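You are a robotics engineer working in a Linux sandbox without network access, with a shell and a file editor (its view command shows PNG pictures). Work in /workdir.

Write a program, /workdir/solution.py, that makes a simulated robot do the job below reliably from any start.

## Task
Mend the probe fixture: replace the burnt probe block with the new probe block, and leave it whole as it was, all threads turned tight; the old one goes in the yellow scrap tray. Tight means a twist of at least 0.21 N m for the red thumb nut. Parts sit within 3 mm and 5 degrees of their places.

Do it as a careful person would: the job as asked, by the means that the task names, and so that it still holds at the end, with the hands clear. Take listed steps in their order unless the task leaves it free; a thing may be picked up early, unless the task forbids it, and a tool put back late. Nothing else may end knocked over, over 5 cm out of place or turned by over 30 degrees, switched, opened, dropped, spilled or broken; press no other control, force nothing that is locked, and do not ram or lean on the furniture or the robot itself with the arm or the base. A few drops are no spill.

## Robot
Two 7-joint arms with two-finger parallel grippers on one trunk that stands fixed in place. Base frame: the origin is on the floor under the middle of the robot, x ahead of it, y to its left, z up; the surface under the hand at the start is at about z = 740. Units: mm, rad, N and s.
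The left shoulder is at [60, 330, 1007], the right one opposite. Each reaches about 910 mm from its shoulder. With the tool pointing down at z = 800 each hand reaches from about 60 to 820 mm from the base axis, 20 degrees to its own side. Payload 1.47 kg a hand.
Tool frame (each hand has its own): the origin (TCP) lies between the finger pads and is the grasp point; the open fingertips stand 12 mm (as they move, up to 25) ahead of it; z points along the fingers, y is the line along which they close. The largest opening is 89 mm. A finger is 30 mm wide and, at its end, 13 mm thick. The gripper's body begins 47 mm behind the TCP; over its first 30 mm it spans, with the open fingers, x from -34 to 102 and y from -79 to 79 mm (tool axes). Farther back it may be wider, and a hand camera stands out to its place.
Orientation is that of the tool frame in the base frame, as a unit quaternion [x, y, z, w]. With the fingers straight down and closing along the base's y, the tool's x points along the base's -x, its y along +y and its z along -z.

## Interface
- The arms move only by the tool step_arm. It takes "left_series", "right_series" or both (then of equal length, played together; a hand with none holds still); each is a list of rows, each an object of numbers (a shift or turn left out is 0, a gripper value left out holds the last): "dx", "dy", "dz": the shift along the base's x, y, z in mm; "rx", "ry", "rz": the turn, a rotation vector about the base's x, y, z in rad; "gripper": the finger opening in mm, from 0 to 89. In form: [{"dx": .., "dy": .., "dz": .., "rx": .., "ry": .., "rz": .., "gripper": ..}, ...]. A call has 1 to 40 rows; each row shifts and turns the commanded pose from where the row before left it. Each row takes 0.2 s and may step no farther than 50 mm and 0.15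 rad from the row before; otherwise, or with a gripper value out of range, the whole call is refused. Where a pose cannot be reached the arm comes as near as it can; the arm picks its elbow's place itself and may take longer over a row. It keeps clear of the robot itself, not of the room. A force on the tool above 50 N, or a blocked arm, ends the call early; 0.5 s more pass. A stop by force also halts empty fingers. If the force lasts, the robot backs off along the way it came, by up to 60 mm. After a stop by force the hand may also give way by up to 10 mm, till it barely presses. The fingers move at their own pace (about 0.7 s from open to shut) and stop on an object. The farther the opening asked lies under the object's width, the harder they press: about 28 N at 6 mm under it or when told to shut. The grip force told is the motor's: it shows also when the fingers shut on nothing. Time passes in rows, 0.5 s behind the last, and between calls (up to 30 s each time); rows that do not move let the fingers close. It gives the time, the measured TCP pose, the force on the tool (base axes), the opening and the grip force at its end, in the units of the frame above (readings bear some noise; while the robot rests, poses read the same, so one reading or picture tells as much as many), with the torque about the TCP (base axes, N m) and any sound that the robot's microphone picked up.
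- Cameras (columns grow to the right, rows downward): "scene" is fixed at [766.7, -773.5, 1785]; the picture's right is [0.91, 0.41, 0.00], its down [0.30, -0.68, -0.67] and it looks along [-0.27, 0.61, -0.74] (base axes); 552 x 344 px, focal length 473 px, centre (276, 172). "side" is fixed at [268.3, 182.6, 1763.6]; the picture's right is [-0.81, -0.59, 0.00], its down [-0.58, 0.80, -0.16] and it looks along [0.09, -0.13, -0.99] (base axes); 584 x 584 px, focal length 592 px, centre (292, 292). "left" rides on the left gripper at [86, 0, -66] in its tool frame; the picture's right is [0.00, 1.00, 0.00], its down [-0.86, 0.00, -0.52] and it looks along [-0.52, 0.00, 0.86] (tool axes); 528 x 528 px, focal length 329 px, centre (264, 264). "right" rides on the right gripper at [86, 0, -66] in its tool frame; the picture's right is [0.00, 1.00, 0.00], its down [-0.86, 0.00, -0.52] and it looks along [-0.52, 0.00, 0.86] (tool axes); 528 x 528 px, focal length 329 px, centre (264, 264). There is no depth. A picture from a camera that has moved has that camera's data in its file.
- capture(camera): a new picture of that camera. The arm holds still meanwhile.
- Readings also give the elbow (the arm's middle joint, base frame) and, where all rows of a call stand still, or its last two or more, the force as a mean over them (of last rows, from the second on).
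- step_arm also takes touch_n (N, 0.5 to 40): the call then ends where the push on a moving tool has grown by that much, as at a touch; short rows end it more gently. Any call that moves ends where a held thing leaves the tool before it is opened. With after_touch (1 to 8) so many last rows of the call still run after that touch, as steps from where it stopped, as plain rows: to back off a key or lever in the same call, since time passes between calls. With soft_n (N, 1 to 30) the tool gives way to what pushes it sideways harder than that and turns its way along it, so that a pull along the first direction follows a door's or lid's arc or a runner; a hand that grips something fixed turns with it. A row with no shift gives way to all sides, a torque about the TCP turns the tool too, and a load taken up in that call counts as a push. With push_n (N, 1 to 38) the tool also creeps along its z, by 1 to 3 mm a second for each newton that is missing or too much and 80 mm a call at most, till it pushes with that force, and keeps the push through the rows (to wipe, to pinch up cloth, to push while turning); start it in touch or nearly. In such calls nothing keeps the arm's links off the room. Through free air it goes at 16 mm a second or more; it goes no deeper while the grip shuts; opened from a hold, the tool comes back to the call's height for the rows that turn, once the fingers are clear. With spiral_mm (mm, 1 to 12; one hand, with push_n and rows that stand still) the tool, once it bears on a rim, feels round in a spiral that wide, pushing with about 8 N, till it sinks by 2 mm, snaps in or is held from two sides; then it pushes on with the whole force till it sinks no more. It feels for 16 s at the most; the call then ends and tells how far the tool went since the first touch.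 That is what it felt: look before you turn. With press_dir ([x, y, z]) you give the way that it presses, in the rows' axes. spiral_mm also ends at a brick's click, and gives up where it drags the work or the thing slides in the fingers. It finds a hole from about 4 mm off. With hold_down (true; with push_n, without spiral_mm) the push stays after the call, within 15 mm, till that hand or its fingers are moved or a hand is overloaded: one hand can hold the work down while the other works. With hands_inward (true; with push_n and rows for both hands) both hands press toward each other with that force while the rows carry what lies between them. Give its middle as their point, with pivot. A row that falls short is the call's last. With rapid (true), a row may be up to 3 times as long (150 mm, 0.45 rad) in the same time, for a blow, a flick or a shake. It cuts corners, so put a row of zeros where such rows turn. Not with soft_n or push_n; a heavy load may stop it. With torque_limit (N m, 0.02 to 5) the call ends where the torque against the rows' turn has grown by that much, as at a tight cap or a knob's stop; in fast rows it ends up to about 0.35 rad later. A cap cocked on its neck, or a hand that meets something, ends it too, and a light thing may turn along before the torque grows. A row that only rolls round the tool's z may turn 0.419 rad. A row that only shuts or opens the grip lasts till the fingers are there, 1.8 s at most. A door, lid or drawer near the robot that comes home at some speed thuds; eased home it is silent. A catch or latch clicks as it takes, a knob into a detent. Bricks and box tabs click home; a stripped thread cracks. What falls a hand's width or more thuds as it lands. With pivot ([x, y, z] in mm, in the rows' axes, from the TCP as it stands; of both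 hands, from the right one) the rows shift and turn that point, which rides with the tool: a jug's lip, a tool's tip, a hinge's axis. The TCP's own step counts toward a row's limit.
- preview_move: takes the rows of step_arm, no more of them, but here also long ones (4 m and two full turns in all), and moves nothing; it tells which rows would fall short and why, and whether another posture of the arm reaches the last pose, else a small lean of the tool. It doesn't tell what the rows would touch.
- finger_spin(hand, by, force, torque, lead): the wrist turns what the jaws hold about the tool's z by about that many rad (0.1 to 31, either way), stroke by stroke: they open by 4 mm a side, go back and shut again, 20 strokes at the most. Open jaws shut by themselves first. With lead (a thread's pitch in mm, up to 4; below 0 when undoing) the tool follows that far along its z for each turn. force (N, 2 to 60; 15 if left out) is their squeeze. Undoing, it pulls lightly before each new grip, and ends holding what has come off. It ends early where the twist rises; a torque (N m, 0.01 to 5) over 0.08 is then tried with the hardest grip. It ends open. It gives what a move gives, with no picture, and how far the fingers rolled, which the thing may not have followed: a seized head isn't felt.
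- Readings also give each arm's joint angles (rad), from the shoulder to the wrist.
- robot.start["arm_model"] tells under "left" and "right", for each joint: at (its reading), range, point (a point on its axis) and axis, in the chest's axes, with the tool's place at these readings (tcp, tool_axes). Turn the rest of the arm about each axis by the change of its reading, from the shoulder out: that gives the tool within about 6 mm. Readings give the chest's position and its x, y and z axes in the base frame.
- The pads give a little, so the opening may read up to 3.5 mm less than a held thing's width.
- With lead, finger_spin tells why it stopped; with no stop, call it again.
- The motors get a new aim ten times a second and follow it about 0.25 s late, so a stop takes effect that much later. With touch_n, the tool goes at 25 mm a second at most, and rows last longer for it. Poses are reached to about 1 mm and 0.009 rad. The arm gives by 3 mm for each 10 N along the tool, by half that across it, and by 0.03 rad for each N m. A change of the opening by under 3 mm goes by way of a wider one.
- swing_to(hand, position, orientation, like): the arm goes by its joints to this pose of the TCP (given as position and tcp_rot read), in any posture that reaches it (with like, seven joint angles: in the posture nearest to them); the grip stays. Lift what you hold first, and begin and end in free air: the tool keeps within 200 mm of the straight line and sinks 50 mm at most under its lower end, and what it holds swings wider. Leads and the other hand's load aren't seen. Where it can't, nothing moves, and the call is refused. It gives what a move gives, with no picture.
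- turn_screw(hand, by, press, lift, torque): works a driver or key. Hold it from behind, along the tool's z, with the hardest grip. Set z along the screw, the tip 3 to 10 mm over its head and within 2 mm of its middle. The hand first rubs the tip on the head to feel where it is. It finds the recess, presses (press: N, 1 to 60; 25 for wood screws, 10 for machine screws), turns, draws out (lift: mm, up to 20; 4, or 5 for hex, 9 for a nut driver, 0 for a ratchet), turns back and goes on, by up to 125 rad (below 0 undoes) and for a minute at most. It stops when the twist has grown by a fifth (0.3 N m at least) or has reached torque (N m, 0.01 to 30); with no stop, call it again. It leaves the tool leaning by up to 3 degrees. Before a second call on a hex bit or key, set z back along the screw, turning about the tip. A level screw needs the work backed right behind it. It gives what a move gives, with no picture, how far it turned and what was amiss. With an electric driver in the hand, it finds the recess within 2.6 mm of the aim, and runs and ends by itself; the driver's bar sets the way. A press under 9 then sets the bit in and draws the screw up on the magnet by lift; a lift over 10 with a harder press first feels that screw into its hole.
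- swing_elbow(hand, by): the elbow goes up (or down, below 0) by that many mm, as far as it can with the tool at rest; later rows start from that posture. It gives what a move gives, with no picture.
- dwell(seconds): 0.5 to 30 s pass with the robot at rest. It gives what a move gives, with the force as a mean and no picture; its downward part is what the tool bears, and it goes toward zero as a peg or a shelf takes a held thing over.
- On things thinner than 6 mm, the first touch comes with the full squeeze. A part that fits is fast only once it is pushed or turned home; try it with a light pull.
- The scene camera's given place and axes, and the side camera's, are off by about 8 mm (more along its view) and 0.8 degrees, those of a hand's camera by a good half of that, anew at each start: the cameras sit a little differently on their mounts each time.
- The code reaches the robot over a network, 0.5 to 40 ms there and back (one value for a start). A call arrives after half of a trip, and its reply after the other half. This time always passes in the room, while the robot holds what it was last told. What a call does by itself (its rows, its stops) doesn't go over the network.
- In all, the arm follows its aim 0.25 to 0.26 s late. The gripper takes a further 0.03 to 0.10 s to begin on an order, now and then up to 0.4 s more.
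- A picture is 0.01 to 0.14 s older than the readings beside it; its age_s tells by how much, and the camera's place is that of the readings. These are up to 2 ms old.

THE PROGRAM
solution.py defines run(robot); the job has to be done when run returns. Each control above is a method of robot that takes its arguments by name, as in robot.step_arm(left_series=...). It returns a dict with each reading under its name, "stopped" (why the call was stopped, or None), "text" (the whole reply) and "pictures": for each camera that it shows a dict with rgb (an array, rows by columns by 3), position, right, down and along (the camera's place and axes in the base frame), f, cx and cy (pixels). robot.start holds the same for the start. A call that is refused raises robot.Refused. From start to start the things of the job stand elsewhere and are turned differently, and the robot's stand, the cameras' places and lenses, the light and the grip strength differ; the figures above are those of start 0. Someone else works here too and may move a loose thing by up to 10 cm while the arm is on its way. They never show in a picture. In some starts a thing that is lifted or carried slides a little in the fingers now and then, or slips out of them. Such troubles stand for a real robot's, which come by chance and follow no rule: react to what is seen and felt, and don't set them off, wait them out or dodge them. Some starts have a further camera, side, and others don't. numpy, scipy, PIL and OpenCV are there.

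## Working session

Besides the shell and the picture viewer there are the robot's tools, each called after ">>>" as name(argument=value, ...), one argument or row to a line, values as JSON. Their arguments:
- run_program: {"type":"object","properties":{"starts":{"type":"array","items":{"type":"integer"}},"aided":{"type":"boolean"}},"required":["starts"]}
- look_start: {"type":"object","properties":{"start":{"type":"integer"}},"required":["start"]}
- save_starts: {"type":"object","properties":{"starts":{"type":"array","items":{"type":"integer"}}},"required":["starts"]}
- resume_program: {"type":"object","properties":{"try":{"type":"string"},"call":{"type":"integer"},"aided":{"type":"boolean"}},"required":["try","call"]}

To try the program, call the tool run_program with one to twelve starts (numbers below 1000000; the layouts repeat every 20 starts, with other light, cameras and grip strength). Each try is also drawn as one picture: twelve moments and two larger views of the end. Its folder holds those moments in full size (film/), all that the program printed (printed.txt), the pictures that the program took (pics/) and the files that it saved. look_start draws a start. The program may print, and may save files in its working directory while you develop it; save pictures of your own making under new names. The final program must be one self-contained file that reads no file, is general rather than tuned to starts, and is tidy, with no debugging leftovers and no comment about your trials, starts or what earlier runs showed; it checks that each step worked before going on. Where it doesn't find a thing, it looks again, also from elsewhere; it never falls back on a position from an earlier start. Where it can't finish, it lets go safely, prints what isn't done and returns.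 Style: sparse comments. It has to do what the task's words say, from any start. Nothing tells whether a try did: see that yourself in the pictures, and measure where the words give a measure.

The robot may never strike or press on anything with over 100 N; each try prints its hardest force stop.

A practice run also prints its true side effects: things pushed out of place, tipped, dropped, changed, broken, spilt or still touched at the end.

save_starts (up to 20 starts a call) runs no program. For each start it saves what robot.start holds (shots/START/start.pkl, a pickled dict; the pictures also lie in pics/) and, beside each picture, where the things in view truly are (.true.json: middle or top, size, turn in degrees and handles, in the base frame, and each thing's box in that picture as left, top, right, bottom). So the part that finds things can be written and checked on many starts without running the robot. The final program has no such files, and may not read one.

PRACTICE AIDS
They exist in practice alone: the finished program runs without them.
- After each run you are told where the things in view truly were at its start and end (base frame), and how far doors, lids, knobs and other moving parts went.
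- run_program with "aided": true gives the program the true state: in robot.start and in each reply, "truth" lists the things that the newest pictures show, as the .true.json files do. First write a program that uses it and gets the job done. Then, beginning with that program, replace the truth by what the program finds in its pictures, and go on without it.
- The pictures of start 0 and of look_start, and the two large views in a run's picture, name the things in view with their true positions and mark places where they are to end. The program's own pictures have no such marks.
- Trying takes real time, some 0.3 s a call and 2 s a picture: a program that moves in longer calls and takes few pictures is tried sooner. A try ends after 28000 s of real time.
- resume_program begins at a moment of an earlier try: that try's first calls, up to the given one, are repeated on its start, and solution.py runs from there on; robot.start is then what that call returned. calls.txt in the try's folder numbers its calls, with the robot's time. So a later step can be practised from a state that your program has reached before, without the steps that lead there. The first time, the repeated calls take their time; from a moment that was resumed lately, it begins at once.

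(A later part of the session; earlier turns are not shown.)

View /workdir/my/scene_a.png

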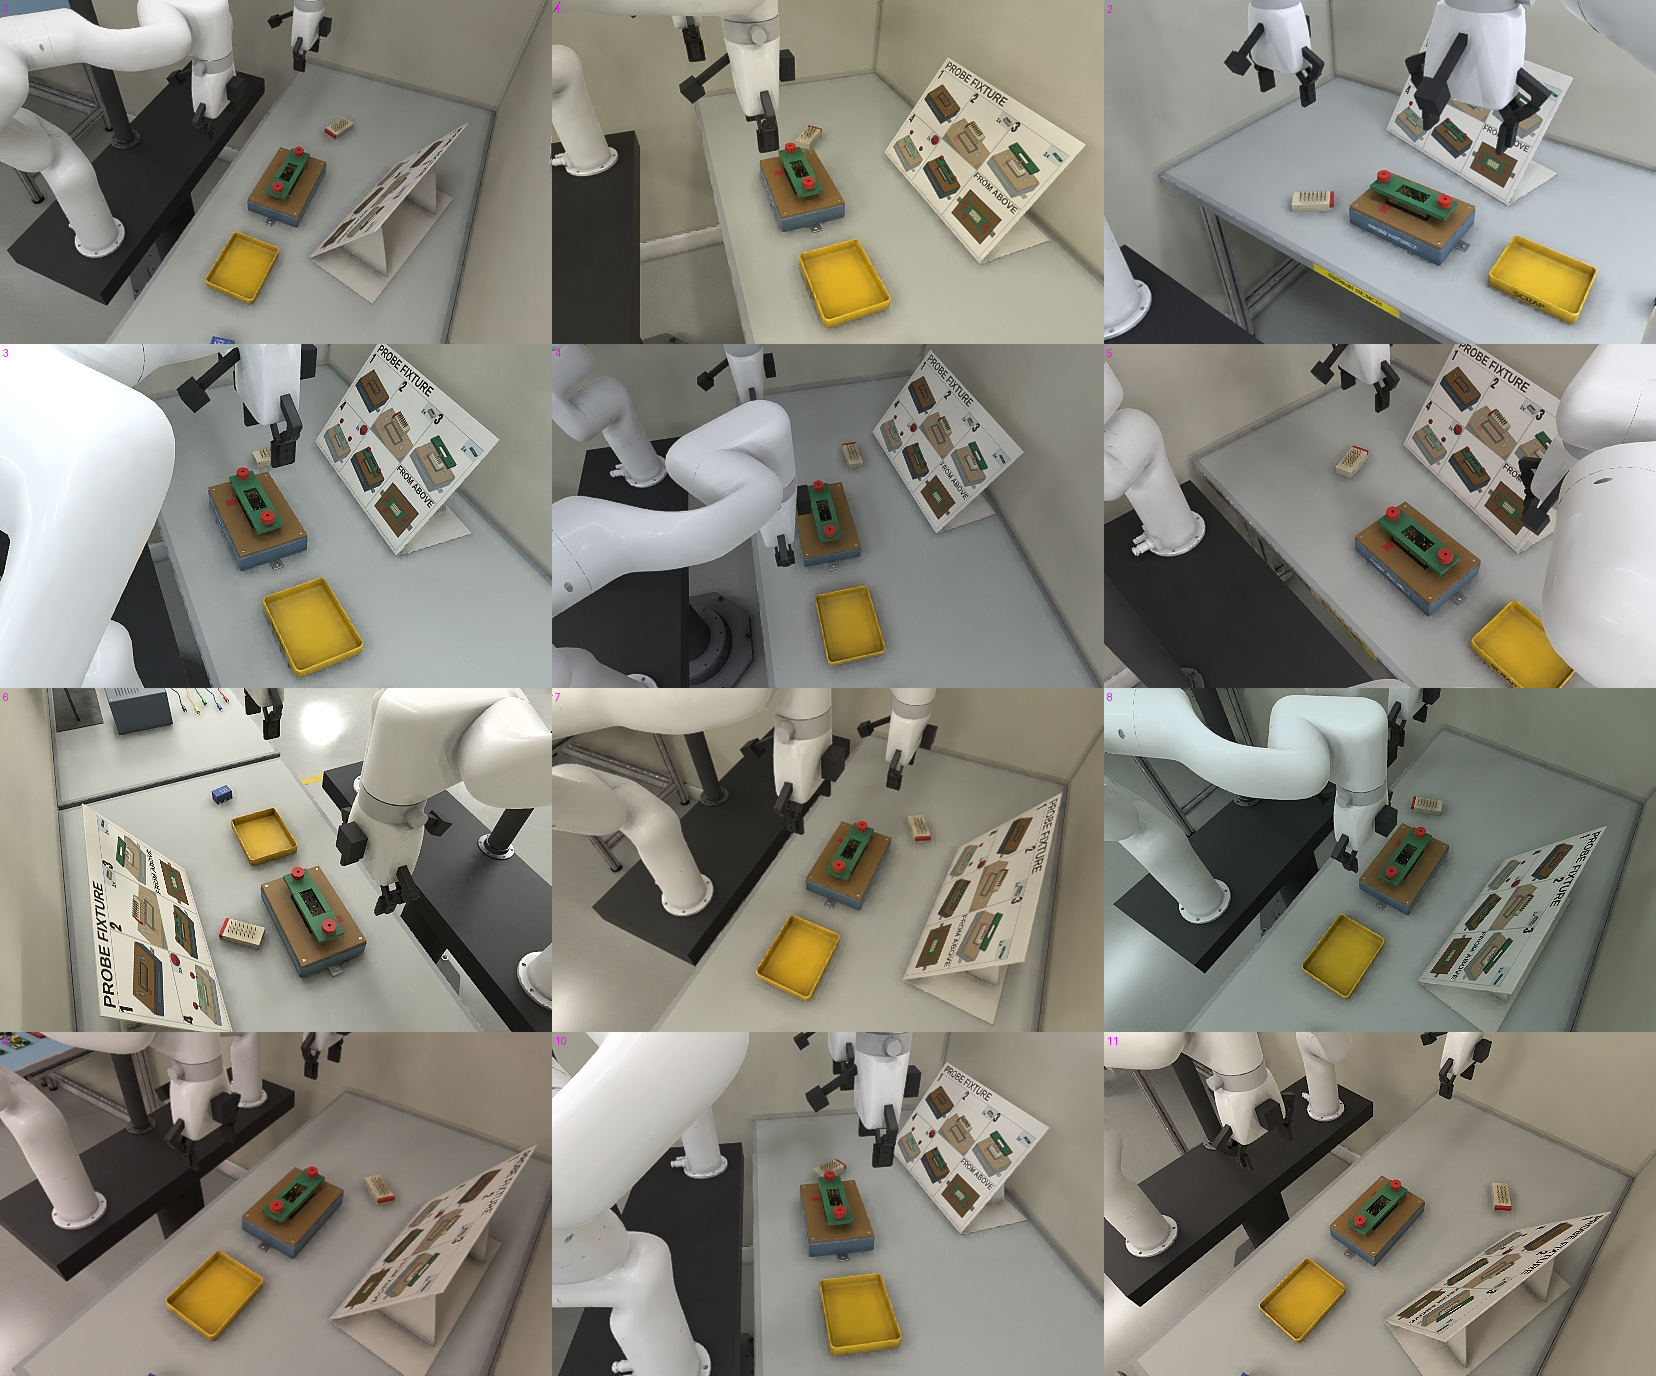

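View /workdir/my/left_a.png

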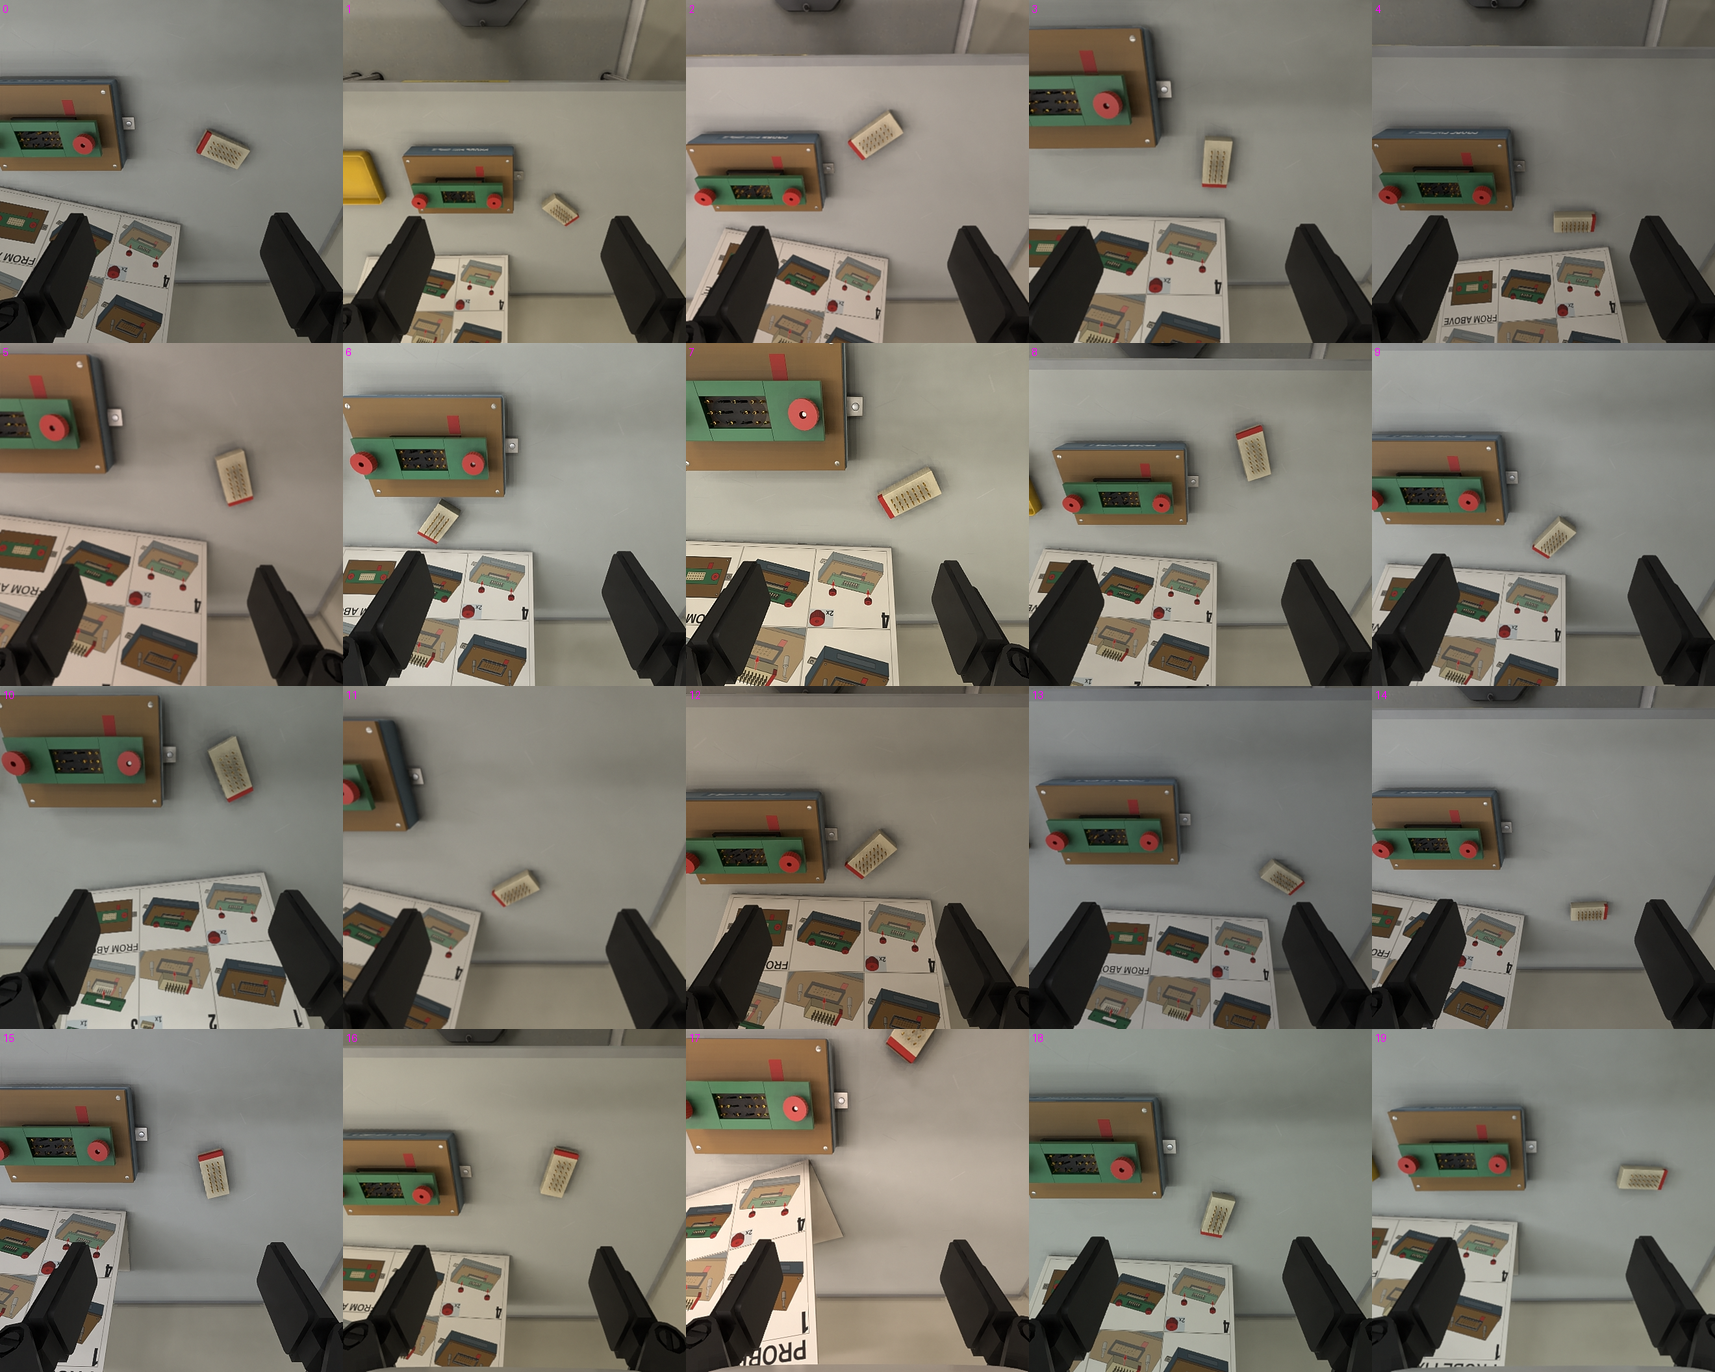

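```bash
cd /workdir; cat > lib_explore.py <<'E'
import numpy as np, time, pickle
from scipy.spatial.transform import Rotation as Rot
from PIL import Image

DOWN = np.diag([-1.0, 1.0, -1.0])
def down(yaw=0.0, pitch=0.0):
    return Rot.from_euler('z', yaw).as_matrix() @ Rot.from_euler('y', pitch).as_matrix() @ DOWN

class Bot:
    def __init__(s, robot):
        s.r = robot; s.last = robot.start; s.n = 0
    def pos(s, h): return np.array(s.last[h + '_position'], float)
    def rot(s, h): return Rot.from_quat(s.last[h + '_tcp_rot']).as_matrix()
    def call(s, name, quiet=False, **k):
        out = getattr(s.r, name)(**k)
        s.reply = out
        if 'left_position' in out or 'right_position' in out:
            s.last = {**s.last, **out}
        return out
    def show(s, h, tag=''):
        o = s.last
        print(tag, 't', o['time_s'], h, o[h+'_position'], o[h+'_tcp_rot'], 'F', o[h+'_ft_force'], 'M', o[h+'_moment'], 'open', o[h+'_opening'], o[h+'_gripper_force'], 'stop', s.reply.get('stopped'))
    def go(s, h, p=None, R=None, grip=None, step=40, **k):
        p0, R0 = s.pos(h), s.rot(h)
        d = np.zeros(3) if p is None else np.array(p, float) - p0
        w = np.zeros(3) if R is None else Rot.from_matrix(R @ R0.T).as_rotvec()
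        n = int(max(1, np.ceil(np.linalg.norm(d) / step), np.ceil(np.linalg.norm(w) / 0.14)))
        row = dict(zip(('dx','dy','dz','rx','ry','rz'), map(float, np.r_[d, w] / n)))
        if grip is not None: row['gripper'] = grip
        return s.call('step_arm', **{h + '_series': [row] * n}, **k)
    def snap(s, cam, name):
        o = s.r.capture(camera=cam)
        p = o['pictures'][cam]
        Image.fromarray(p['rgb']).save(name + '.png')
        pickle.dump((p, {k: v for k, v in s.last.items() if k not in ('pictures',)}), open(name + '.pkl', 'wb'))
        return p
E
cat lib_explore.py > solution.py; cat >> solution.py <<'E'

def run(robot):
    b = Bot(robot)
    print(robot.start.get('truth'))
    b.go('right', [360, -330, 1100]); print(b.reply['text']); print(list(b.reply), list(b.reply.get('pictures', {})))
    b.go('left', [520, 10, 1060], down(0, -0.4)); b.show('left'); b.snap('left', 'leaf1')
    b.go('left', [600, 110, 1010], down(0, -0.4)); b.show('left'); b.snap('left', 'leaf2')
    b.go('left', [580, -90, 1010], down(0, -0.4)); b.show('left'); b.snap('left', 'leaf3')
    b.go('left', [447, 20, 950], down(0, 0)); b.show('left'); b.snap('left', 'fix1')
    b.go('left', [447, 20, 880], down(0, 0)); b.show('left'); b.snap('left', 'fix2')
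    b.go('left', [400, 20, 870], down(0, -0.5)); b.show('left'); b.snap('left', 'fix3')
    b.go('left', [447, 20, 920], down(0, 0))
    b.go('left', [447, 100, 880], down(-1.57, 0)); b.show('left'); b.snap('left', 'fix4')
    b.go('left', [496, 316, 900], down(0, 0))
    b.go('left', [496, 316, 810], down(0, 0)); b.show('left'); b.snap('left', 'blk1')
    print(b.reply['text'])
E
```

```text
(no output)
```

>>> run_program(
  starts=[0],
  aided=true,
)

```text
start 0: the program ran to its end; ended at 25 s after 19 calls; force stops 0; side effects: none; picture: runs/002_start0/film.png
truly, at the start (base frame, mm): new probe block middle [496.0, 316.0, 758.0], turned 66.0 degrees; guard plate middle [447.0, 20.0, 817.0], turned -90.0 degrees; red thumb nut middle [447.0, 92.0, 832.0], turned -90.0 degrees; red thumb nut middle [447.0, -52.0, 832.0], turned -90.0 degrees; burnt probe block middle [447.0, 20.0, 808.0], turned -90.0 degrees; scrap tray top [447.0, -260.0, 744.0], turned -90.0 degrees; yellow scrap tray middle [447.0, -260.0, 754.0], turned -90.0 degrees; leaflet middle [733.0, 12.0, 873.0], turned -106.0 degrees
truly, at the end (base frame, mm): new probe block middle [496.0, 316.0, 758.0], turned 66.0 degrees; guard plate middle [447.0, 20.0, 817.0], turned -90.0 degrees; red thumb nut middle [447.0, 92.0, 832.0], turned -90.0 degrees; red thumb nut middle [447.0, -52.0, 832.0], turned -90.0 degrees; burnt probe block middle [447.0, 20.0, 808.0], turned -90.0 degrees; scrap tray top [447.0, -260.0, 744.0], turned -90.0 degrees; yellow scrap tray middle [447.0, -260.0, 754.0], turned -90.0 degrees; leaflet middle [733.0, 12.0, 873.0], turned -106.0 degrees; blue power relay middle [497.0, -460.0, 755.0], turned -78.0 degrees
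['stopped', 'text', 'time_s', 'left_position', 'left_tcp_rot', 'left_ft_force', 'left_moment', 'left_opening', 'left_gripper_force', 'left_joint angles', 'left_elbow', 'right_position', 'right_tcp_rot', 'right_ft_force', 'right_moment', 'right_opening', 'right_gripper_force', 'right_joint angles', 'right_elbow', "right joints allow a turn about the tool's z of", 'chest position', 'chest axes', 'truth', 'pictures'] []
 t 3.6 left [519.5, 10.6, 1060.2] [-0.001, 0.98, 0.003, 0.197] F [0.4, -0.7, -0.8] M [0.04, 0.06, 0.0] open 89.1 0.0 stop None
 t 5.2 left [599.1, 110.1, 1008.7] [0.003, 0.98, -0.002, 0.199] F [-0.1, -0.2, 0.5] M [0.07, -0.01, 0.04] open 89.1 0.1 stop None
 t 8.0 left [582.2, -92.4, 1010.9] [0.0, 0.98, -0.002, 0.2] F [-0.4, 0.1, 0.7] M [0.0, 0.0, 0.01] open 89.1 0.0 stop None
 t 9.9 left [446.5, 20.7, 949.7] [0.0, 1.0, 0.003, 0.001] F [-0.8, 0.4, -0.4] M [-0.01, -0.03, 0.01] open 89.1 0.0 stop None
 t 11.9 left [447.9, 19.5, 880.4] [-0.001, 1.0, 0.0, -0.001] F [-0.9, 0.2, 0.3] M [-0.01, -0.01, 0.0] open 89.1 0.0 stop None
 t 13.5 left [398.4, 19.8, 870.2] [0.002, 0.969, -0.003, 0.247] F [0.5, -1.3, -0.2] M [0.03, -0.02, 0.05] open 89.1 0.1 stop None
 t 18.6 left [446.9, 91.5, 884.9] [0.633, 0.774, 0.0, -0.001] F [0.7, -0.4, -0.7] M [0.02, 0.01, 0.04] open 89.1 0.0 stop None
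 t 24.6 left [492.4, 298.5, 873.4] [0.027, 1.0, -0.008, -0.008] F [-0.5, -0.4, -0.2] M [0.0, 0.02, 0.04] open 89.1 0.1 stop stopped in row 3 (left hand): the arm was blocked; the commanded pose is now the measured one
time_s: 24.6
left_position: [492.4, 298.5, 873.4]
left_tcp_rot: [0.027, 1.0, -0.008, -0.008]
left_ft_force: [-0.5, -0.4, -0.2]
left_moment: [0.0, 0.02, 0.04]
left_opening: 89.1
left_gripper_force: 0.1
left_joint angles: [-1.134, 1.836, 2.011, 2.171, -1.525, 2.075, -2.201]
left_elbow: [227.5, 571.5, 952.8]
right_position: [359.5, -329.0, 1100.0]
right_tcp_rot: [0.0, 1.0, 0.0, 0.0]
right_ft_force: [0.9, 0.0, 0.5]
right_moment: [0.02, 0.02, 0.02]
right_opening: 88.7
right_gripper_force: 0.1
right_joint angles: [0.944, -0.785, -0.579, 2.171, -0.4, 1.66, -2.669]
right_elbow: [-18.9, -488.7, 1244.9]
left joints allow a turn about the tool's z of: [0.698, -5.236]
the left upper arm leant on something, up to 42 N
chest position: [0.1, -0.2, 1007.0]
chest axes: [[1.0, 0.0, 0.0], [0.0, 1.0, 0.0], [0.0, 0.0, 1.0]]
hardest press of base, trunk or arm so far: 66 N
stops so far: 2
stopped in row 3 (left hand): the arm was blocked; the commanded pose is now the measured one
```

```bash
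cd /workdir; ls runs/002_start0 runs/002_start0/*/; cat runs/002_start0/calls.txt | cut -c1-200; head -c 3500 runs/002_start0/printed.txt; cat > tools_m.py <<'E'
import sys
from PIL import Image, ImageDraw
def mont(files,cols,scale,out,rot=0,crop=None):
    ims=[]
    for f in files:
        im=Image.open(f).convert('RGB')
        if crop: im=im.crop(crop)
        if rot: im=im.rotate(rot)
        im=im.resize((int(im.width*scale),int(im.height*scale)),Image.LANCZOS)
        ImageDraw.Draw(im).text((3,3),f[-28:],fill=(255,0,255))
        ims.append(im)
    w=max(i.width for i in ims);h=max(i.height for i in ims)
    M=Image.new('RGB',(w*cols,h*((len(ims)+cols-1)//cols)))
    for i,im in enumerate(ims): M.paste(im,((i%cols)*w,(i//cols)*h))
    M.save(out)
if __name__=='__main__':
    mont(sys.argv[4:],int(sys.argv[1]),float(sys.argv[2]),sys.argv[3])
E
python3 -c "
from tools_m import mont
d='runs/002_start0/'
mont([d+'leaf%d.png'%i for i in (1,2,3)],3,1.2,'my/a.png',180)
mont([d+'fix%d.png'%i for i in (1,2,3,4)]+[d+'blk1.png'],3,1.1,'my/b.png')
"
```

```text
runs/002_start0:
blk1.pkl
blk1.png
calls.txt
film
film.png
fix1.pkl
fix1.png
fix2.pkl
fix2.png
fix3.pkl
fix3.png
fix4.pkl
fix4.png
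leaf1.pkl
leaf1.png
leaf2.pkl
leaf2.png
leaf3.pkl
leaf3.png
pics
printed.txt
solution.py

runs/002_start0/film/:
00_0s.png
01_0s.png
02_5s.png
03_5s.png
04_12s.png
05_12s.png
06_19s.png
07_19s.png
08_25s.png
09_25s.png
10_25s.png
11_25s.png

runs/002_start0/pics/:
000_left.json
000_left.png
000_right.json
000_right.png
000_scene.json
000_scene.png
000_side.json
000_side.png
003_left.json
003_left.png
006_left.json
006_left.png
008_left.json
008_left.png
010_left.json
010_left.png
013_left.json
013_left.png
015_left.json
015_left.png
019_left.json
019_left.png
023_left.json
023_left.png
1 1.6 s step_arm
2 3.6 s step_arm
3 3.6 s capture
4 5.2 s step_arm
5 5.2 s capture
6 8.0 s step_arm
7 8.1 s capture
8 9.9 s step_arm
9 9.9 s capture
10 11.9 s step_arm
11 11.9 s capture
12 13.5 s step_arm
13 13.6 s capture
14 15.3 s step_arm
15 18.6 s step_arm
16 18.6 s capture
17 22.8 s step_arm
18 24.6 s step_arm
19 24.6 s capture
[{'name': 'new probe block', 'centre': [496.0, 316.0, 758.0], 'size': [90.0, 44.0, 36.0], 'yaw': 66.0, 'tilt': 0, 'foot_top_z': [740.0, 775.0]}, {'name': 'guard plate', 'centre': [447.0, 20.0, 817.0], 'size': [176.0, 56.0, 10.0], 'yaw': -90.0, 'tilt': 0, 'foot_top_z': [812.0, 822.0]}, {'name': 'red thumb nut', 'centre': [447.0, 92.0, 832.0], 'size': [28.0, 28.0, 19.0], 'yaw': -90.0, 'tilt': 0, 'foot_top_z': [822.0, 841.0]}, {'name': 'red thumb nut', 'centre': [447.0, -52.0, 832.0], 'size': [28.0, 28.0, 19.0], 'yaw': -90.0, 'tilt': 0, 'foot_top_z': [822.0, 841.0]}, {'name': 'burnt probe block', 'centre': [447.0, 20.0, 808.0], 'size': [90.0, 44.0, 36.0], 'yaw': -90.0, 'tilt': 0, 'foot_top_z': [790.0, 825.0]}, {'name': 'scrap tray', 'top': [447.0, -260.0, 744.0], 'size': [154.0, 124.0], 'yaw': -90.0}, {'name': 'yellow scrap tray', 'centre': [447.0, -260.0, 754.0],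 'size': [160.0, 130.0, 28.0], 'yaw': -90.0, 'tilt': 0, 'foot_top_z': [740.0, 768.0]}, {'name': 'leaflet', 'centre': [733.0, 12.0, 873.0], 'size': [420.0, 193.0, 265.0], 'yaw': -106.0, 'tilt': 0, 'foot_top_z': [740.0, 1005.0]}]
time_s: 1.6
left_position: [406.0, 222.0, 1055.1]
left_tcp_rot: [0.0, 1.0, 0.0, 0.0]
left_ft_force: [0.2, -0.2, 0.1]
left_moment: [0.01, 0.0, -0.02]
left_opening: 89.1
left_gripper_force: 0.1
left_joint angles: [0.646, -0.415, -0.279, 2.175, -0.113, 1.368, -2.73]
left_elbow: [11.0, 385.0, 1295.8]
right_position: [359.7, -329.6, 1099.7]
right_tcp_rot: [0.0, 1.0, 0.002, 0.0]
right_ft_force: [-0.2, -0.2, 0.5]
right_moment: [0.0, -0.01, 0.02]
right_opening: 88.7
right_gripper_force: 0.0
right_joint angles: [0.946, -0.787, -0.583, 2.171, -0.4, 1.658, -2.67]
right_elbow: [-19.2, -490.3, 1247.7]
right joints allow a turn about the tool's z of: [6.283, -1.396]
chest position: [0.1, -0.1, 1007.0]
chest axes: [[1.0, 0.0, 0.0], [0.0, 1.0, -0.0001], [0.0, 0.0001, 1.0]]
['stopped', 'text', 'time_s', 'left_position', 'left_tcp_rot', 'left_ft_force', 'left_moment', 'left_opening', 'left_gripper_force', 'left_joint angles', 'left_elbow', 'right_position', 'right_tcp_rot', 'right_ft_force', 'right_moment', 'right_opening', 'right_gripper_force', 'right_joint angles', 'right_elbow', "right joints allow a turn about the tool's z of", 'chest position', 'chest axes', 'truth', 'pictures'] []
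 t 3.6 left [519.5, 10.6, 1060.2] [-0.001, 0.98, 0.003, 0.197] F [0.4, -0.7, -0.8] M [0.04, 0.06, 0.0] open 89.1 0.0 stop None
 t 5.2 left [599.1, 110.1, 1008.7] [0.003, 0.98, -0.002, 0.199] F [-0.1, -0.2, 0.5] M [0.07, -0.01, 0.04] open 89.1 0.1 stop None
 t 8.0 left [582.2, -92.4, 1010.9] [0.0, 0.98, -0.002, 0.2] F [-0.4, 0.1, 0.7] M [0.0, 0.0, 0.01] open 89.1 0.0 stop None
 t 9.9 left [446.5, 20.7, 949.7] [0.0, 1.0, 0.003, 0.001] F [-0.8, 0.4, -0.4] M [-0.01, -0.03, 0.01] open 89.1 0.0 stop None
 t 11.9 left [447.9, 19.5, 880.4] [-0.001, 1.0, 0.0, -0.001] F [-0.9, 0.2, 0.3] M [-0.01, -0.01, 0.0] open 89.1 0.0 stop None
 t 13.5 left [398.4, 19.8, 870.2] [0.002, 0.969, -0.003, 0.247] F [0.5, -1.3, -0.2] M [0.03, -0.02, 0.05] open 89.1 0.1 stop None
 t 18.6 left [446.9, 91.5, 884.9] [0.633, 0.774, 0.0, -0.001] F [0.7, -0.4, -0.7] M [0.02, 0.01, 0.04] open 89.1 0.0 stop None
 t 24.6 left [492.4, 298.5, 873.4] [0.027, 1.0, -0.008, -0.008] F [-0.5, -0.4, -0.2] M [0.0, 0.02, 0.04] open 89.1 0.1 stop stopped in row 3 (left hand): the arm was blocked; the commanded pose is now the measured one
time_s: 24.6
left_position: [492.4, 298.5, 873.4]
left_tcp_rot: [0.027, 1.0, -0.008, -0.008]
left_ft_forc
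```

View /workdir/my/a.png

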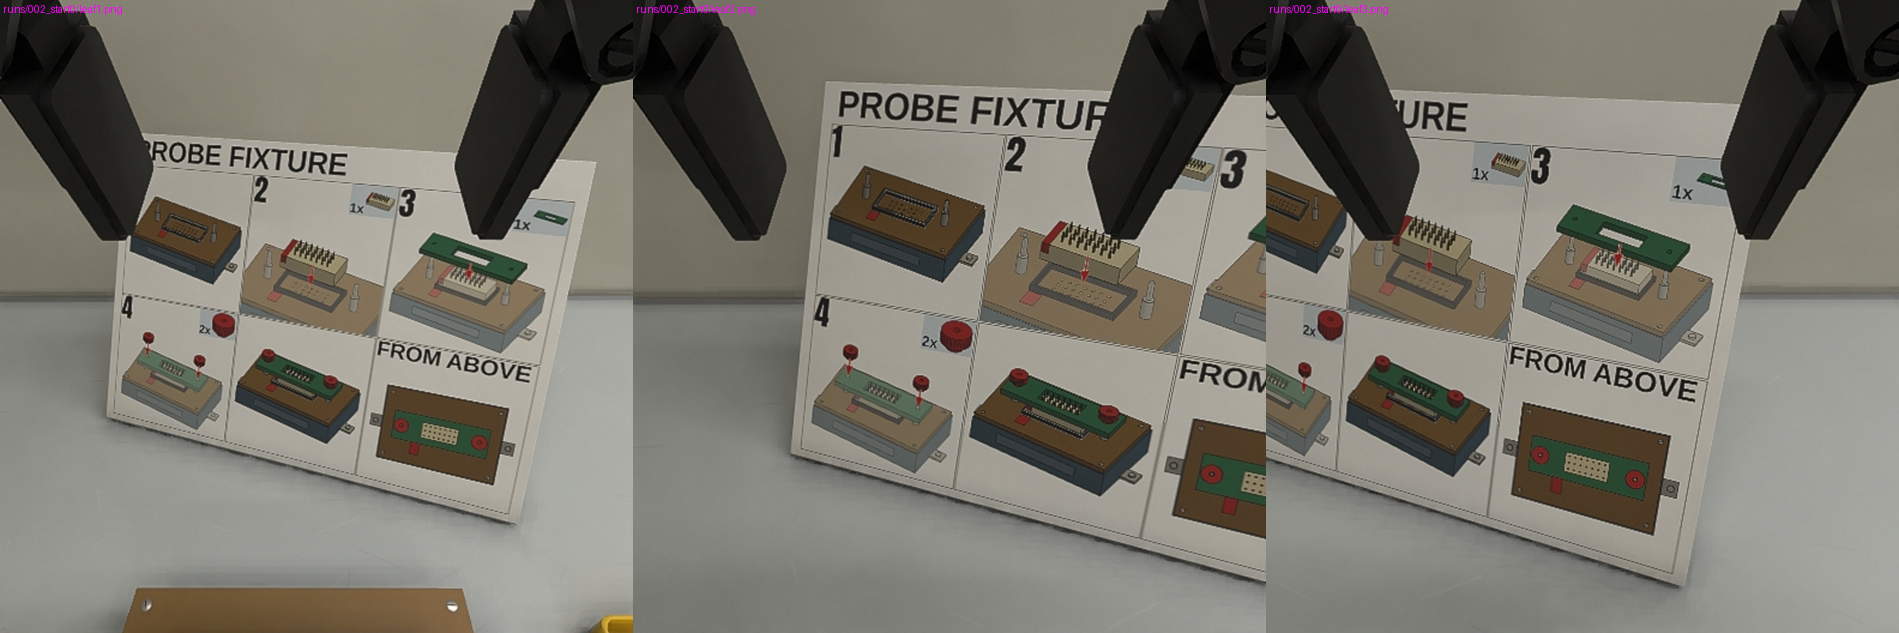

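View /workdir/my/b.png

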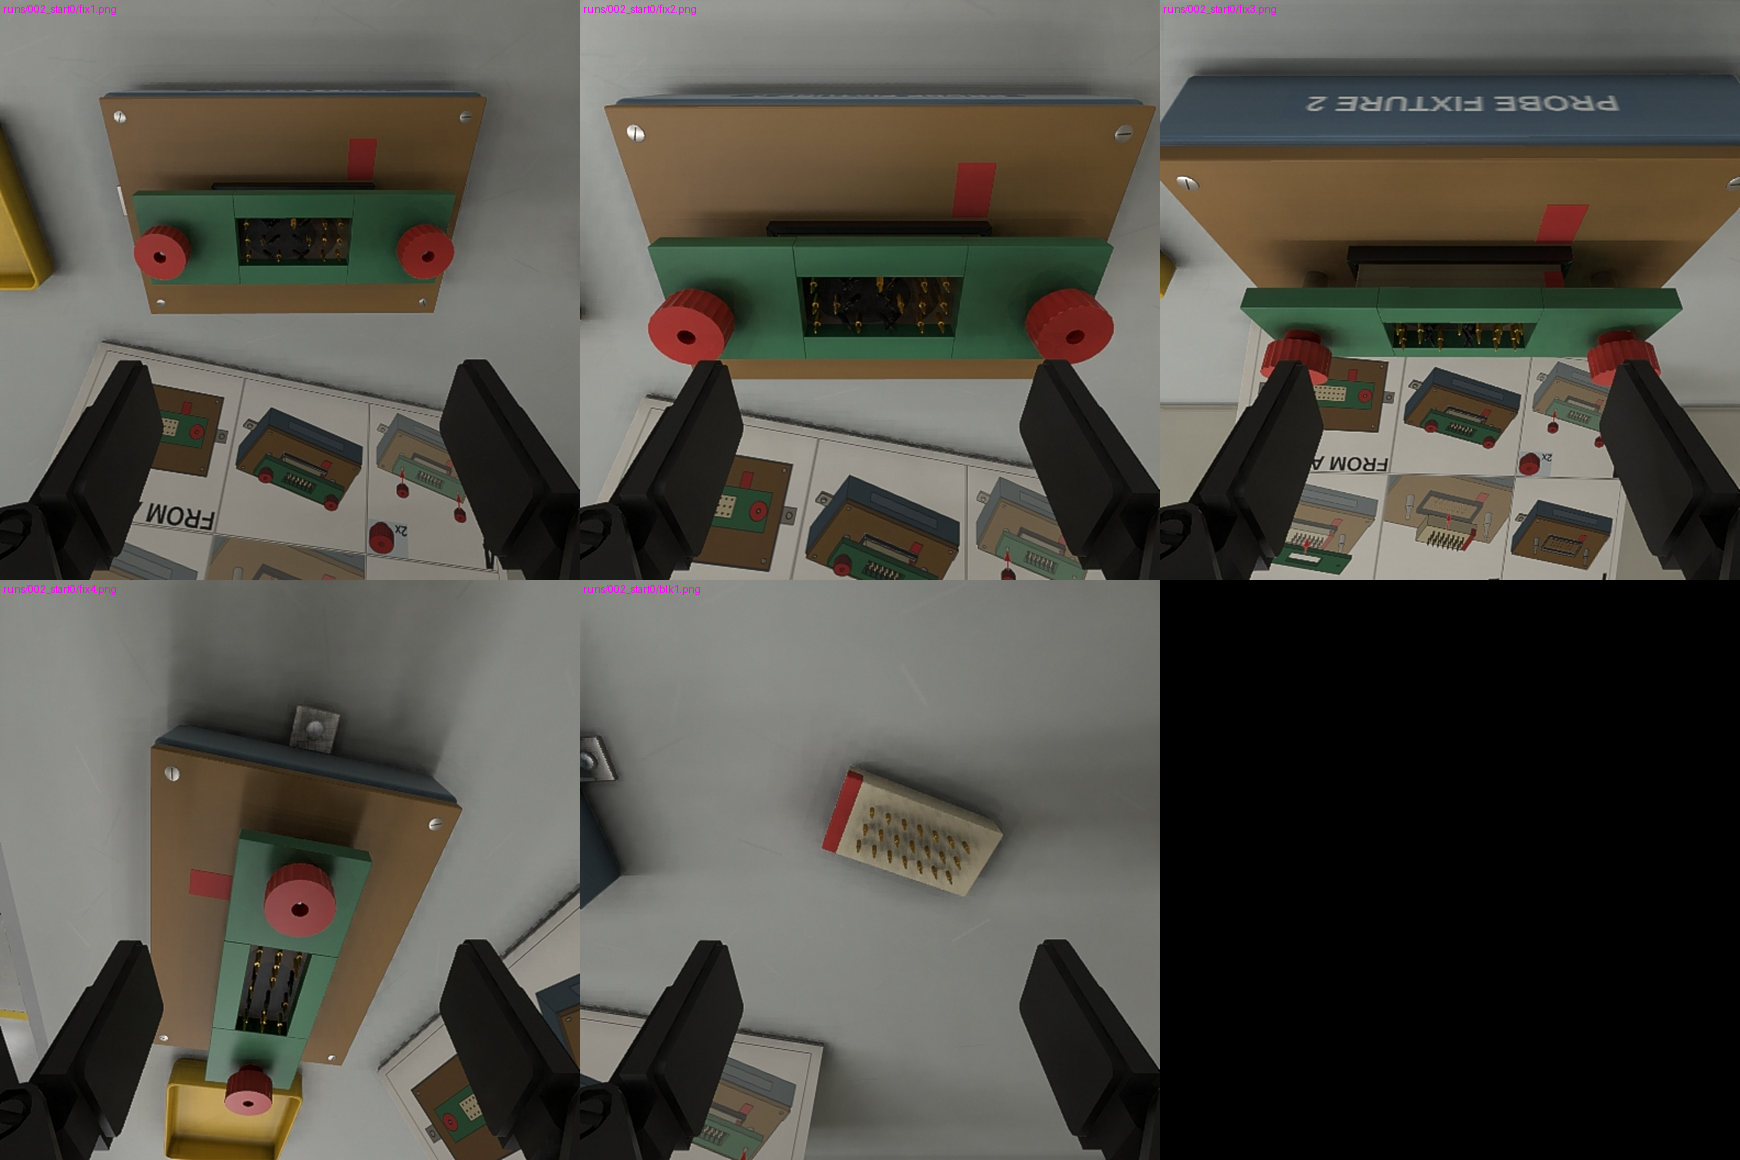

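```bash
cd /workdir; cat lib_explore.py > solution.py; cat >> solution.py <<'E'

def run(robot):
    b = Bot(robot)
    H='right'
    def err(p,R):
        print('   err', np.round(b.pos(H)-p,2), np.round(Rot.from_matrix(b.rot(H)@R.T).as_rotvec(),4), b.last[H+'_joint angles'], b.last[H+'_elbow'])
    b.go('left', [380, 330, 1080], down(0.6))
    R=down(-np.pi/2)
    p=np.array([330,-130,900.])
    for i in range(4):
        b.go(H,p,R); err(p,R)
    for g in (89,70,56,44,28,14,0):
        p=np.array([320,-140,780.])
        b.go(H,p,R,grip=g); b.go(H,p,R); b.go(H,p,R); err(p,R)
        b.call('step_arm', right_series=[{'dz':-1.0}]*40, touch_n=2)
        b.show(H,'touch %d'%g)
        b.call('dwell',seconds=0.5); b.show(H,'   dwell')
        b.go(H,p,R)
        b.snap(H,'fing%d'%g)
    print(b.reply['text'])
    b.go(H,[330,-130,930.],R,grip=89)
    k=0
    for p,yaw in (([447,20,930],-np.pi/2),([447,20,930],0),([447,20,930],-np.pi/2),([447,20,960],-np.pi),([447,20,930],-1.5*np.pi),([447,-20,900],-1.5*np.pi),([447,20,930],-np.pi),([447,60,900],-np.pi/2)):
        p=np.array(p,float); R=down(yaw)
        b.go(H,p,R); err(p,R); b.go(H,p,R); err(p,R)
        b.snap(H,'cal%d'%k); k+=1
E
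```

```text
(no output)
```

>>> run_program(
  starts=[0],
  aided=true,
)

```text
start 0: the program ran to its end; ended at 101 s after 79 calls; force stops 0; side effects: none; picture: runs/003_start0/film.png
truly, at the start (base frame, mm): new probe block middle [496.0, 316.0, 758.0], turned 66.0 degrees; guard plate middle [447.0, 20.0, 817.0], turned -90.0 degrees; red thumb nut middle [447.0, 92.0, 832.0], turned -90.0 degrees; red thumb nut middle [447.0, -52.0, 832.0], turned -90.0 degrees; burnt probe block middle [447.0, 20.0, 808.0], turned -90.0 degrees; scrap tray top [447.0, -260.0, 744.0], turned -90.0 degrees; yellow scrap tray middle [447.0, -260.0, 754.0], turned -90.0 degrees; leaflet middle [733.0, 12.0, 873.0], turned -106.0 degrees
truly, at the end (base frame, mm): new probe block middle [496.0, 316.0, 758.0], turned 66.0 degrees; guard plate middle [447.0, 20.0, 817.0], turned -90.0 degrees; red thumb nut middle [447.0, 92.0, 832.0], turned -90.0 degrees; red thumb nut middle [447.0, -52.0, 832.0], turned -90.0 degrees; burnt probe block middle [447.0, 20.0, 808.0], turned -90.0 degrees; scrap tray top [447.0, -260.0, 744.0], turned -90.0 degrees; leaflet middle [733.0, 12.0, 873.0], turned -106.0 degrees; yellow scrap tray middle [447.0, -260.0, 754.0], turned -90.0 degrees
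1.484, -2.363]
left_elbow: [-40.7, 392.1, 1281.6]
right_position: [320.9, -139.9, 780.6]
right_tcp_rot: [0.707, 0.707, -0.001, 0.0]
right_ft_force: [-0.2, -0.2, 0.2]
right_moment: [0.01, -0.01, 0.01]
right_opening: 0.0
right_gripper_force: 23.1
right_joint angles: [0.761, -0.079, -0.136, 2.773, -0.024, 0.449, -0.923]
right_elbow: [85.9, -315.8, 1302.4]
right joints allow a turn about the tool's z of: [4.014, -2.094]
chest position: [-0.0, -0.3, 1007.0]
chest axes: [[1.0, 0.0, 0.0001], [0.0, 1.0, 0.0001], [-0.0001, -0.0001, 1.0]]
   err [ 0.8 -1.   1.4] [-0.      0.0057 -0.0014] [0.778, 0.206, -0.051, 1.888, 0.016, 1.051, -0.846] [140.3, -254.0, 1284.1]
   err [ 0.  -0.1 -0.4] [-0.0042 -0.0071 -0.0028] [0.784, 0.204, -0.049, 1.899, 0.002, 1.035, -0.834] [139.6, -252.4, 1283.4]
   err [-2.   0.3 -1.4] [0.002 0.006 0.006] [0.623, 0.204, 0.122, 1.902, -0.021, 1.037, -2.395] [146.1, -259.2, 1281.3]
   err [0.3 0.4 0.1] [-0.004  0.    -0.006] [0.627, 0.211, 0.119, 1.888, -0.031, 1.047, -2.379] [148.5, -259.9, 1284.7]
   err [0.6 0.2 0. ] [-0.      0.0028  0.0042] [0.787, 0.209, -0.056, 1.888, 0.016, 1.047, -0.85] [141.9, -254.9, 1283.6]
   err [-0.3  0.  -0.1] [ 0.0028 -0.0057 -0.0028] [0.789, 0.201, -0.056, 1.904, 0.012, 1.031, -0.84] [138.6, -252.6, 1282.2]
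   err [ 0.2 -0.5  0. ] [ 0.002  0.004 -0.002] [0.873, 0.182, -0.152, 1.84, 0.035, 1.124, 0.71] [131.0, -255.4, 1286.8]
   err [0.1 0.6 0.2] [0.002 0.006 0.002] [0.874, 0.183, -0.15, 1.838, 0.035, 1.126, 0.709] [131.0, -255.4, 1286.8]
   err [ 0.  -0.6 -0.3] [-0.0071  0.0042 -0.    ] [1.047, 0.222, -0.337, 1.888, 0.08, 1.054, 2.248] [132.8, -238.9, 1281.8]
   err [-0.6  0.6  0. ] [-0.0042 -0.0042  0.0028] [1.051, 0.216, -0.337, 1.897, 0.075, 1.042, 2.251] [128.8, -241.4, 1281.6]
   err [ 0.8 -0.1  0.3] [ 0.0071 -0.0014  0.0028] [1.012, 0.168, -0.354, 2.049, 0.079, 0.932, 2.183] [125.8, -257.2, 1288.0]
   err [-0.4 -0.3  0.5] [-0.0042  0.0014 -0.0057] [1.014, 0.169, -0.354, 2.044, 0.072, 0.942, 2.199] [126.6, -257.8, 1286.2]
   err [-1.   0.6 -0.6] [-0.002 -0.     0.004] [0.89, 0.208, -0.162, 1.897, 0.037, 1.04, 0.705] [137.3, -247.4, 1283.2]
   err [ 0.8 -0.4  1.2] [-0.002 -0.002  0.004] [0.888, 0.208, -0.164, 1.892, 0.037, 1.045, 0.703] [137.3, -247.4, 1283.2]
   err [-0.2  0.4 -0.5] [-0.0057 -0.0028 -0.0028] [0.791, 0.328, 0.002, 1.817, -0.007, 0.998, -0.771] [164.4, -228.1, 1267.0]
   err [-0.6  0.1 -0.2] [-0.      0.0085 -0.0028] [0.784, 0.33, 0.005, 1.813, 0.005, 1.005, -0.782] [162.6, -227.6, 1264.6]
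```

```bash
cd /workdir; head -28 runs/003_start0/printed.txt | cut -c1-220; python3 -c "
from tools_m import mont
d='runs/003_start0/'
mont([d+'cal%d.png'%i for i in range(8)]+[d+'fing%d.png'%i for i in (56,44,28,0)],4,0.8,'my/a.png')
import pickle
for i in range(3):
    p,r=pickle.load(open(d+'cal%d.pkl'%i,'rb')); print({k:v for k,v in p.items() if k!='rgb'}, r['right_position'], r['right_tcp_rot'])
"
```

```text
   err [-0.6  1.5  0.8] [-0.0014 -0.0042 -0.    ] [0.798, -0.374, -0.15, 2.609, -0.075, 0.901, -0.867] [25.9, -376.6, 1299.3]
   err [-0.1  0.  -0.7] [0.0042 0.0071 0.0028] [0.798, -0.37, -0.161, 2.608, -0.065, 0.902, -0.885] [28.1, -378.1, 1298.5]
   err [-0.1 -0.9  0.4] [ 0.     -0.0028 -0.0057] [0.792, -0.377, -0.154, 2.613, -0.075, 0.901, -0.867] [23.6, -379.2, 1299.3]
   err [-0.1 -0.9  0.5] [ 0.     -0.0057  0.0028] [0.794, -0.377, -0.154, 2.613, -0.077, 0.901, -0.874] [23.6, -379.2, 1299.3]
   err [ 0.2 -0.5  0.5] [-0.0042 -0.0014  0.0028] [0.794, -0.082, -0.169, 2.779, -0.04, 0.445, -0.915] [85.0, -316.0, 1303.8]
touch 89 t 16.0 right [318.4, -140.8, 752.3] [0.707, 0.708, -0.001, 0.001] F [-0.4, -0.2, 0.2] M [0.02, 0.0, -0.01] open 88.7 0.1 stop stopped in row 29 (right hand): the force on the tool changed by as much as was asked
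   dwell t 17.0 right [319.1, -140.3, 752.2] [0.706, 0.708, -0.001, 0.001] F [0.6, 0.0, 0.6] M [-0.02, 0.05, -0.03] open 88.7 0.0 stop None
   err [-0.1 -0.4  0.1] [-0.0014  0.0014  0.0028] [0.787, -0.08, -0.164, 2.779, -0.031, 0.445, -0.92] [86.4, -317.0, 1301.5]
touch 70 t 26.2 right [320.2, -140.5, 758.6] [0.706, 0.708, 0.0, 0.0] F [-0.1, -1.0, 1.8] M [0.0, 0.02, -0.01] open 70.1 0.1 stop stopped in row 24 (right hand): the force on the tool changed by as much as was asked; the
   dwell t 27.2 right [320.2, -140.5, 758.6] [0.706, 0.708, 0.0, 0.0] F [-0.6, -0.4, 0.9] M [-0.02, -0.01, -0.02] open 70.1 0.1 stop None
   err [ 0.8 -0.1 -0.1] [0.     0.     0.0014] [0.784, -0.077, -0.159, 2.775, -0.03, 0.443, -0.922] [85.0, -316.3, 1304.1]
touch 56 t 35.1 right [320.9, -140.0, 762.0] [0.707, 0.708, 0.0, 0.0] F [-0.7, 0.5, -0.7] M [0.0, -0.03, 0.01] open 56.2 0.1 stop stopped in row 20 (right hand): the force on the tool changed by as much as was asked; the
   dwell t 36.1 right [320.9, -140.0, 762.0] [0.707, 0.708, 0.0, 0.0] F [-0.7, 0.3, -0.1] M [0.03, -0.03, 0.02] open 56.2 0.1 stop None
   err [ 0.3 -0.1 -0.7] [ 0.      0.     -0.0071] [0.778, -0.075, -0.154, 2.777, -0.028, 0.44, -0.913] [88.1, -316.1, 1300.1]
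touch 44 t 43.5 right [320.0, -140.1, 763.8] [0.71, 0.705, 0.0, 0.0] F [-0.2, 0.1, 0.5] M [-0.04, -0.01, -0.01] open 44.0 0.1 stop stopped in row 18 (right hand): the force on the tool changed by as much as was asked; th
   dwell t 44.5 right [320.0, -140.1, 763.8] [0.71, 0.705, 0.0, 0.0] F [0.3, -0.9, -0.3] M [-0.01, 0.02, 0.03] open 44.0 0.1 stop None
   err [ 0.6  0.1 -0.3] [ 0.      0.     -0.0071] [0.773, -0.077, -0.148, 2.775, -0.026, 0.442, -0.913] [86.6, -316.7, 1304.5]
touch 28 t 51.4 right [320.4, -138.9, 765.1] [0.71, 0.705, 0.0, 0.0] F [-0.4, 0.9, -0.2] M [0.01, -0.02, -0.01] open 28.1 0.0 stop stopped in row 16 (right hand): the force on the tool changed by as much as was asked; th
   dwell t 52.5 right [320.4, -138.9, 765.2] [0.71, 0.705, 0.0, 0.0] F [0.6, 0.5, 0.3] M [0.01, -0.01, 0.0] open 28.1 0.1 stop None
   err [0.7 0.  0.1] [0.     0.     0.0028] [0.77, -0.079, -0.145, 2.777, -0.026, 0.443, -0.923] [86.1, -313.6, 1304.5]
touch 14 t 60.4 right [321.0, -140.1, 765.2] [0.706, 0.708, 0.0, 0.0] F [-0.1, 0.1, 0.8] M [0.01, -0.02, 0.01] open 13.9 0.1 stop stopped in row 18 (right hand): the force on the tool changed by as much as was asked; the
   dwell t 61.5 right [321.0, -140.2, 765.2] [0.706, 0.708, 0.0, 0.0] F [0.1, -0.3, 0.9] M [0.0, 0.02, 0.0] open 13.9 0.1 stop None
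   err [ 0.   0.6 -0.7] [ 0.0028 -0.0028  0.0057] [0.766, -0.077, -0.14, 2.78, -0.028, 0.435, -0.922] [86.1, -317.8, 1305.6]
touch 0 t 69.2 right [319.8, -140.4, 764.4] [0.706, 0.708, 0.002, 0.0] F [-0.1, 0.1, 0.1] M [0.0, -0.01, -0.01] open 0.0 23.0 stop stopped in row 17 (right hand): the force on the tool changed by as much as was asked; th
   dwell t 70.3 right [319.7, -140.4, 764.4] [0.706, 0.708, 0.002, 0.0] F [0.3, 0.5, 1.0] M [-0.01, 0.05, 0.04] open 0.0 22.7 stop None
time_s: 71.0
left_position: [380.0, 330.6, 1080.4]
left_tcp_rot: [-0.294, 0.956, 0.001, 0.001]
{'position': array([447.2, 106.7, 996.1]), 'right': array([ 1.0e+00, -6.0e-04,  6.8e-03]), 'down': array([-0.0041, -0.8533,  0.5215]), 'along': array([ 0.0055, -0.5215, -0.8533]), 'f': 328.8, 'cx': 264.0, 'cy': 264.0, 'age_s': 0.037} [447.0, 19.9, 929.6] [0.708, 0.706, 0.001, 0.004]
{'position': array([361.6,  21.1, 997. ]), 'right': array([ 0.0039,  1.    , -0.0048]), 'down': array([ 8.567e-01, -8.000e-04,  5.159e-01]), 'along': array([ 0.5159, -0.0061, -0.8567]), 'f': 328.8, 'cx': 264.0, 'cy': 264.0, 'age_s': 0.033} [447.3, 20.4, 930.1] [0.003, 1.0, -0.002, 0.0]
{'position': array([447.1, 106.5, 996.8]), 'right': array([ 1.    , -0.0028,  0.0036]), 'down': array([-0.0042, -0.8569,  0.5155]), 'along': array([ 0.0017, -0.5154, -0.8569]), 'f': 328.8, 'cx': 264.0, 'cy': 264.0, 'age_s': 0.015} [446.7, 20.0, 929.9] [0.708, 0.706, 0.003, 0.001]
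```

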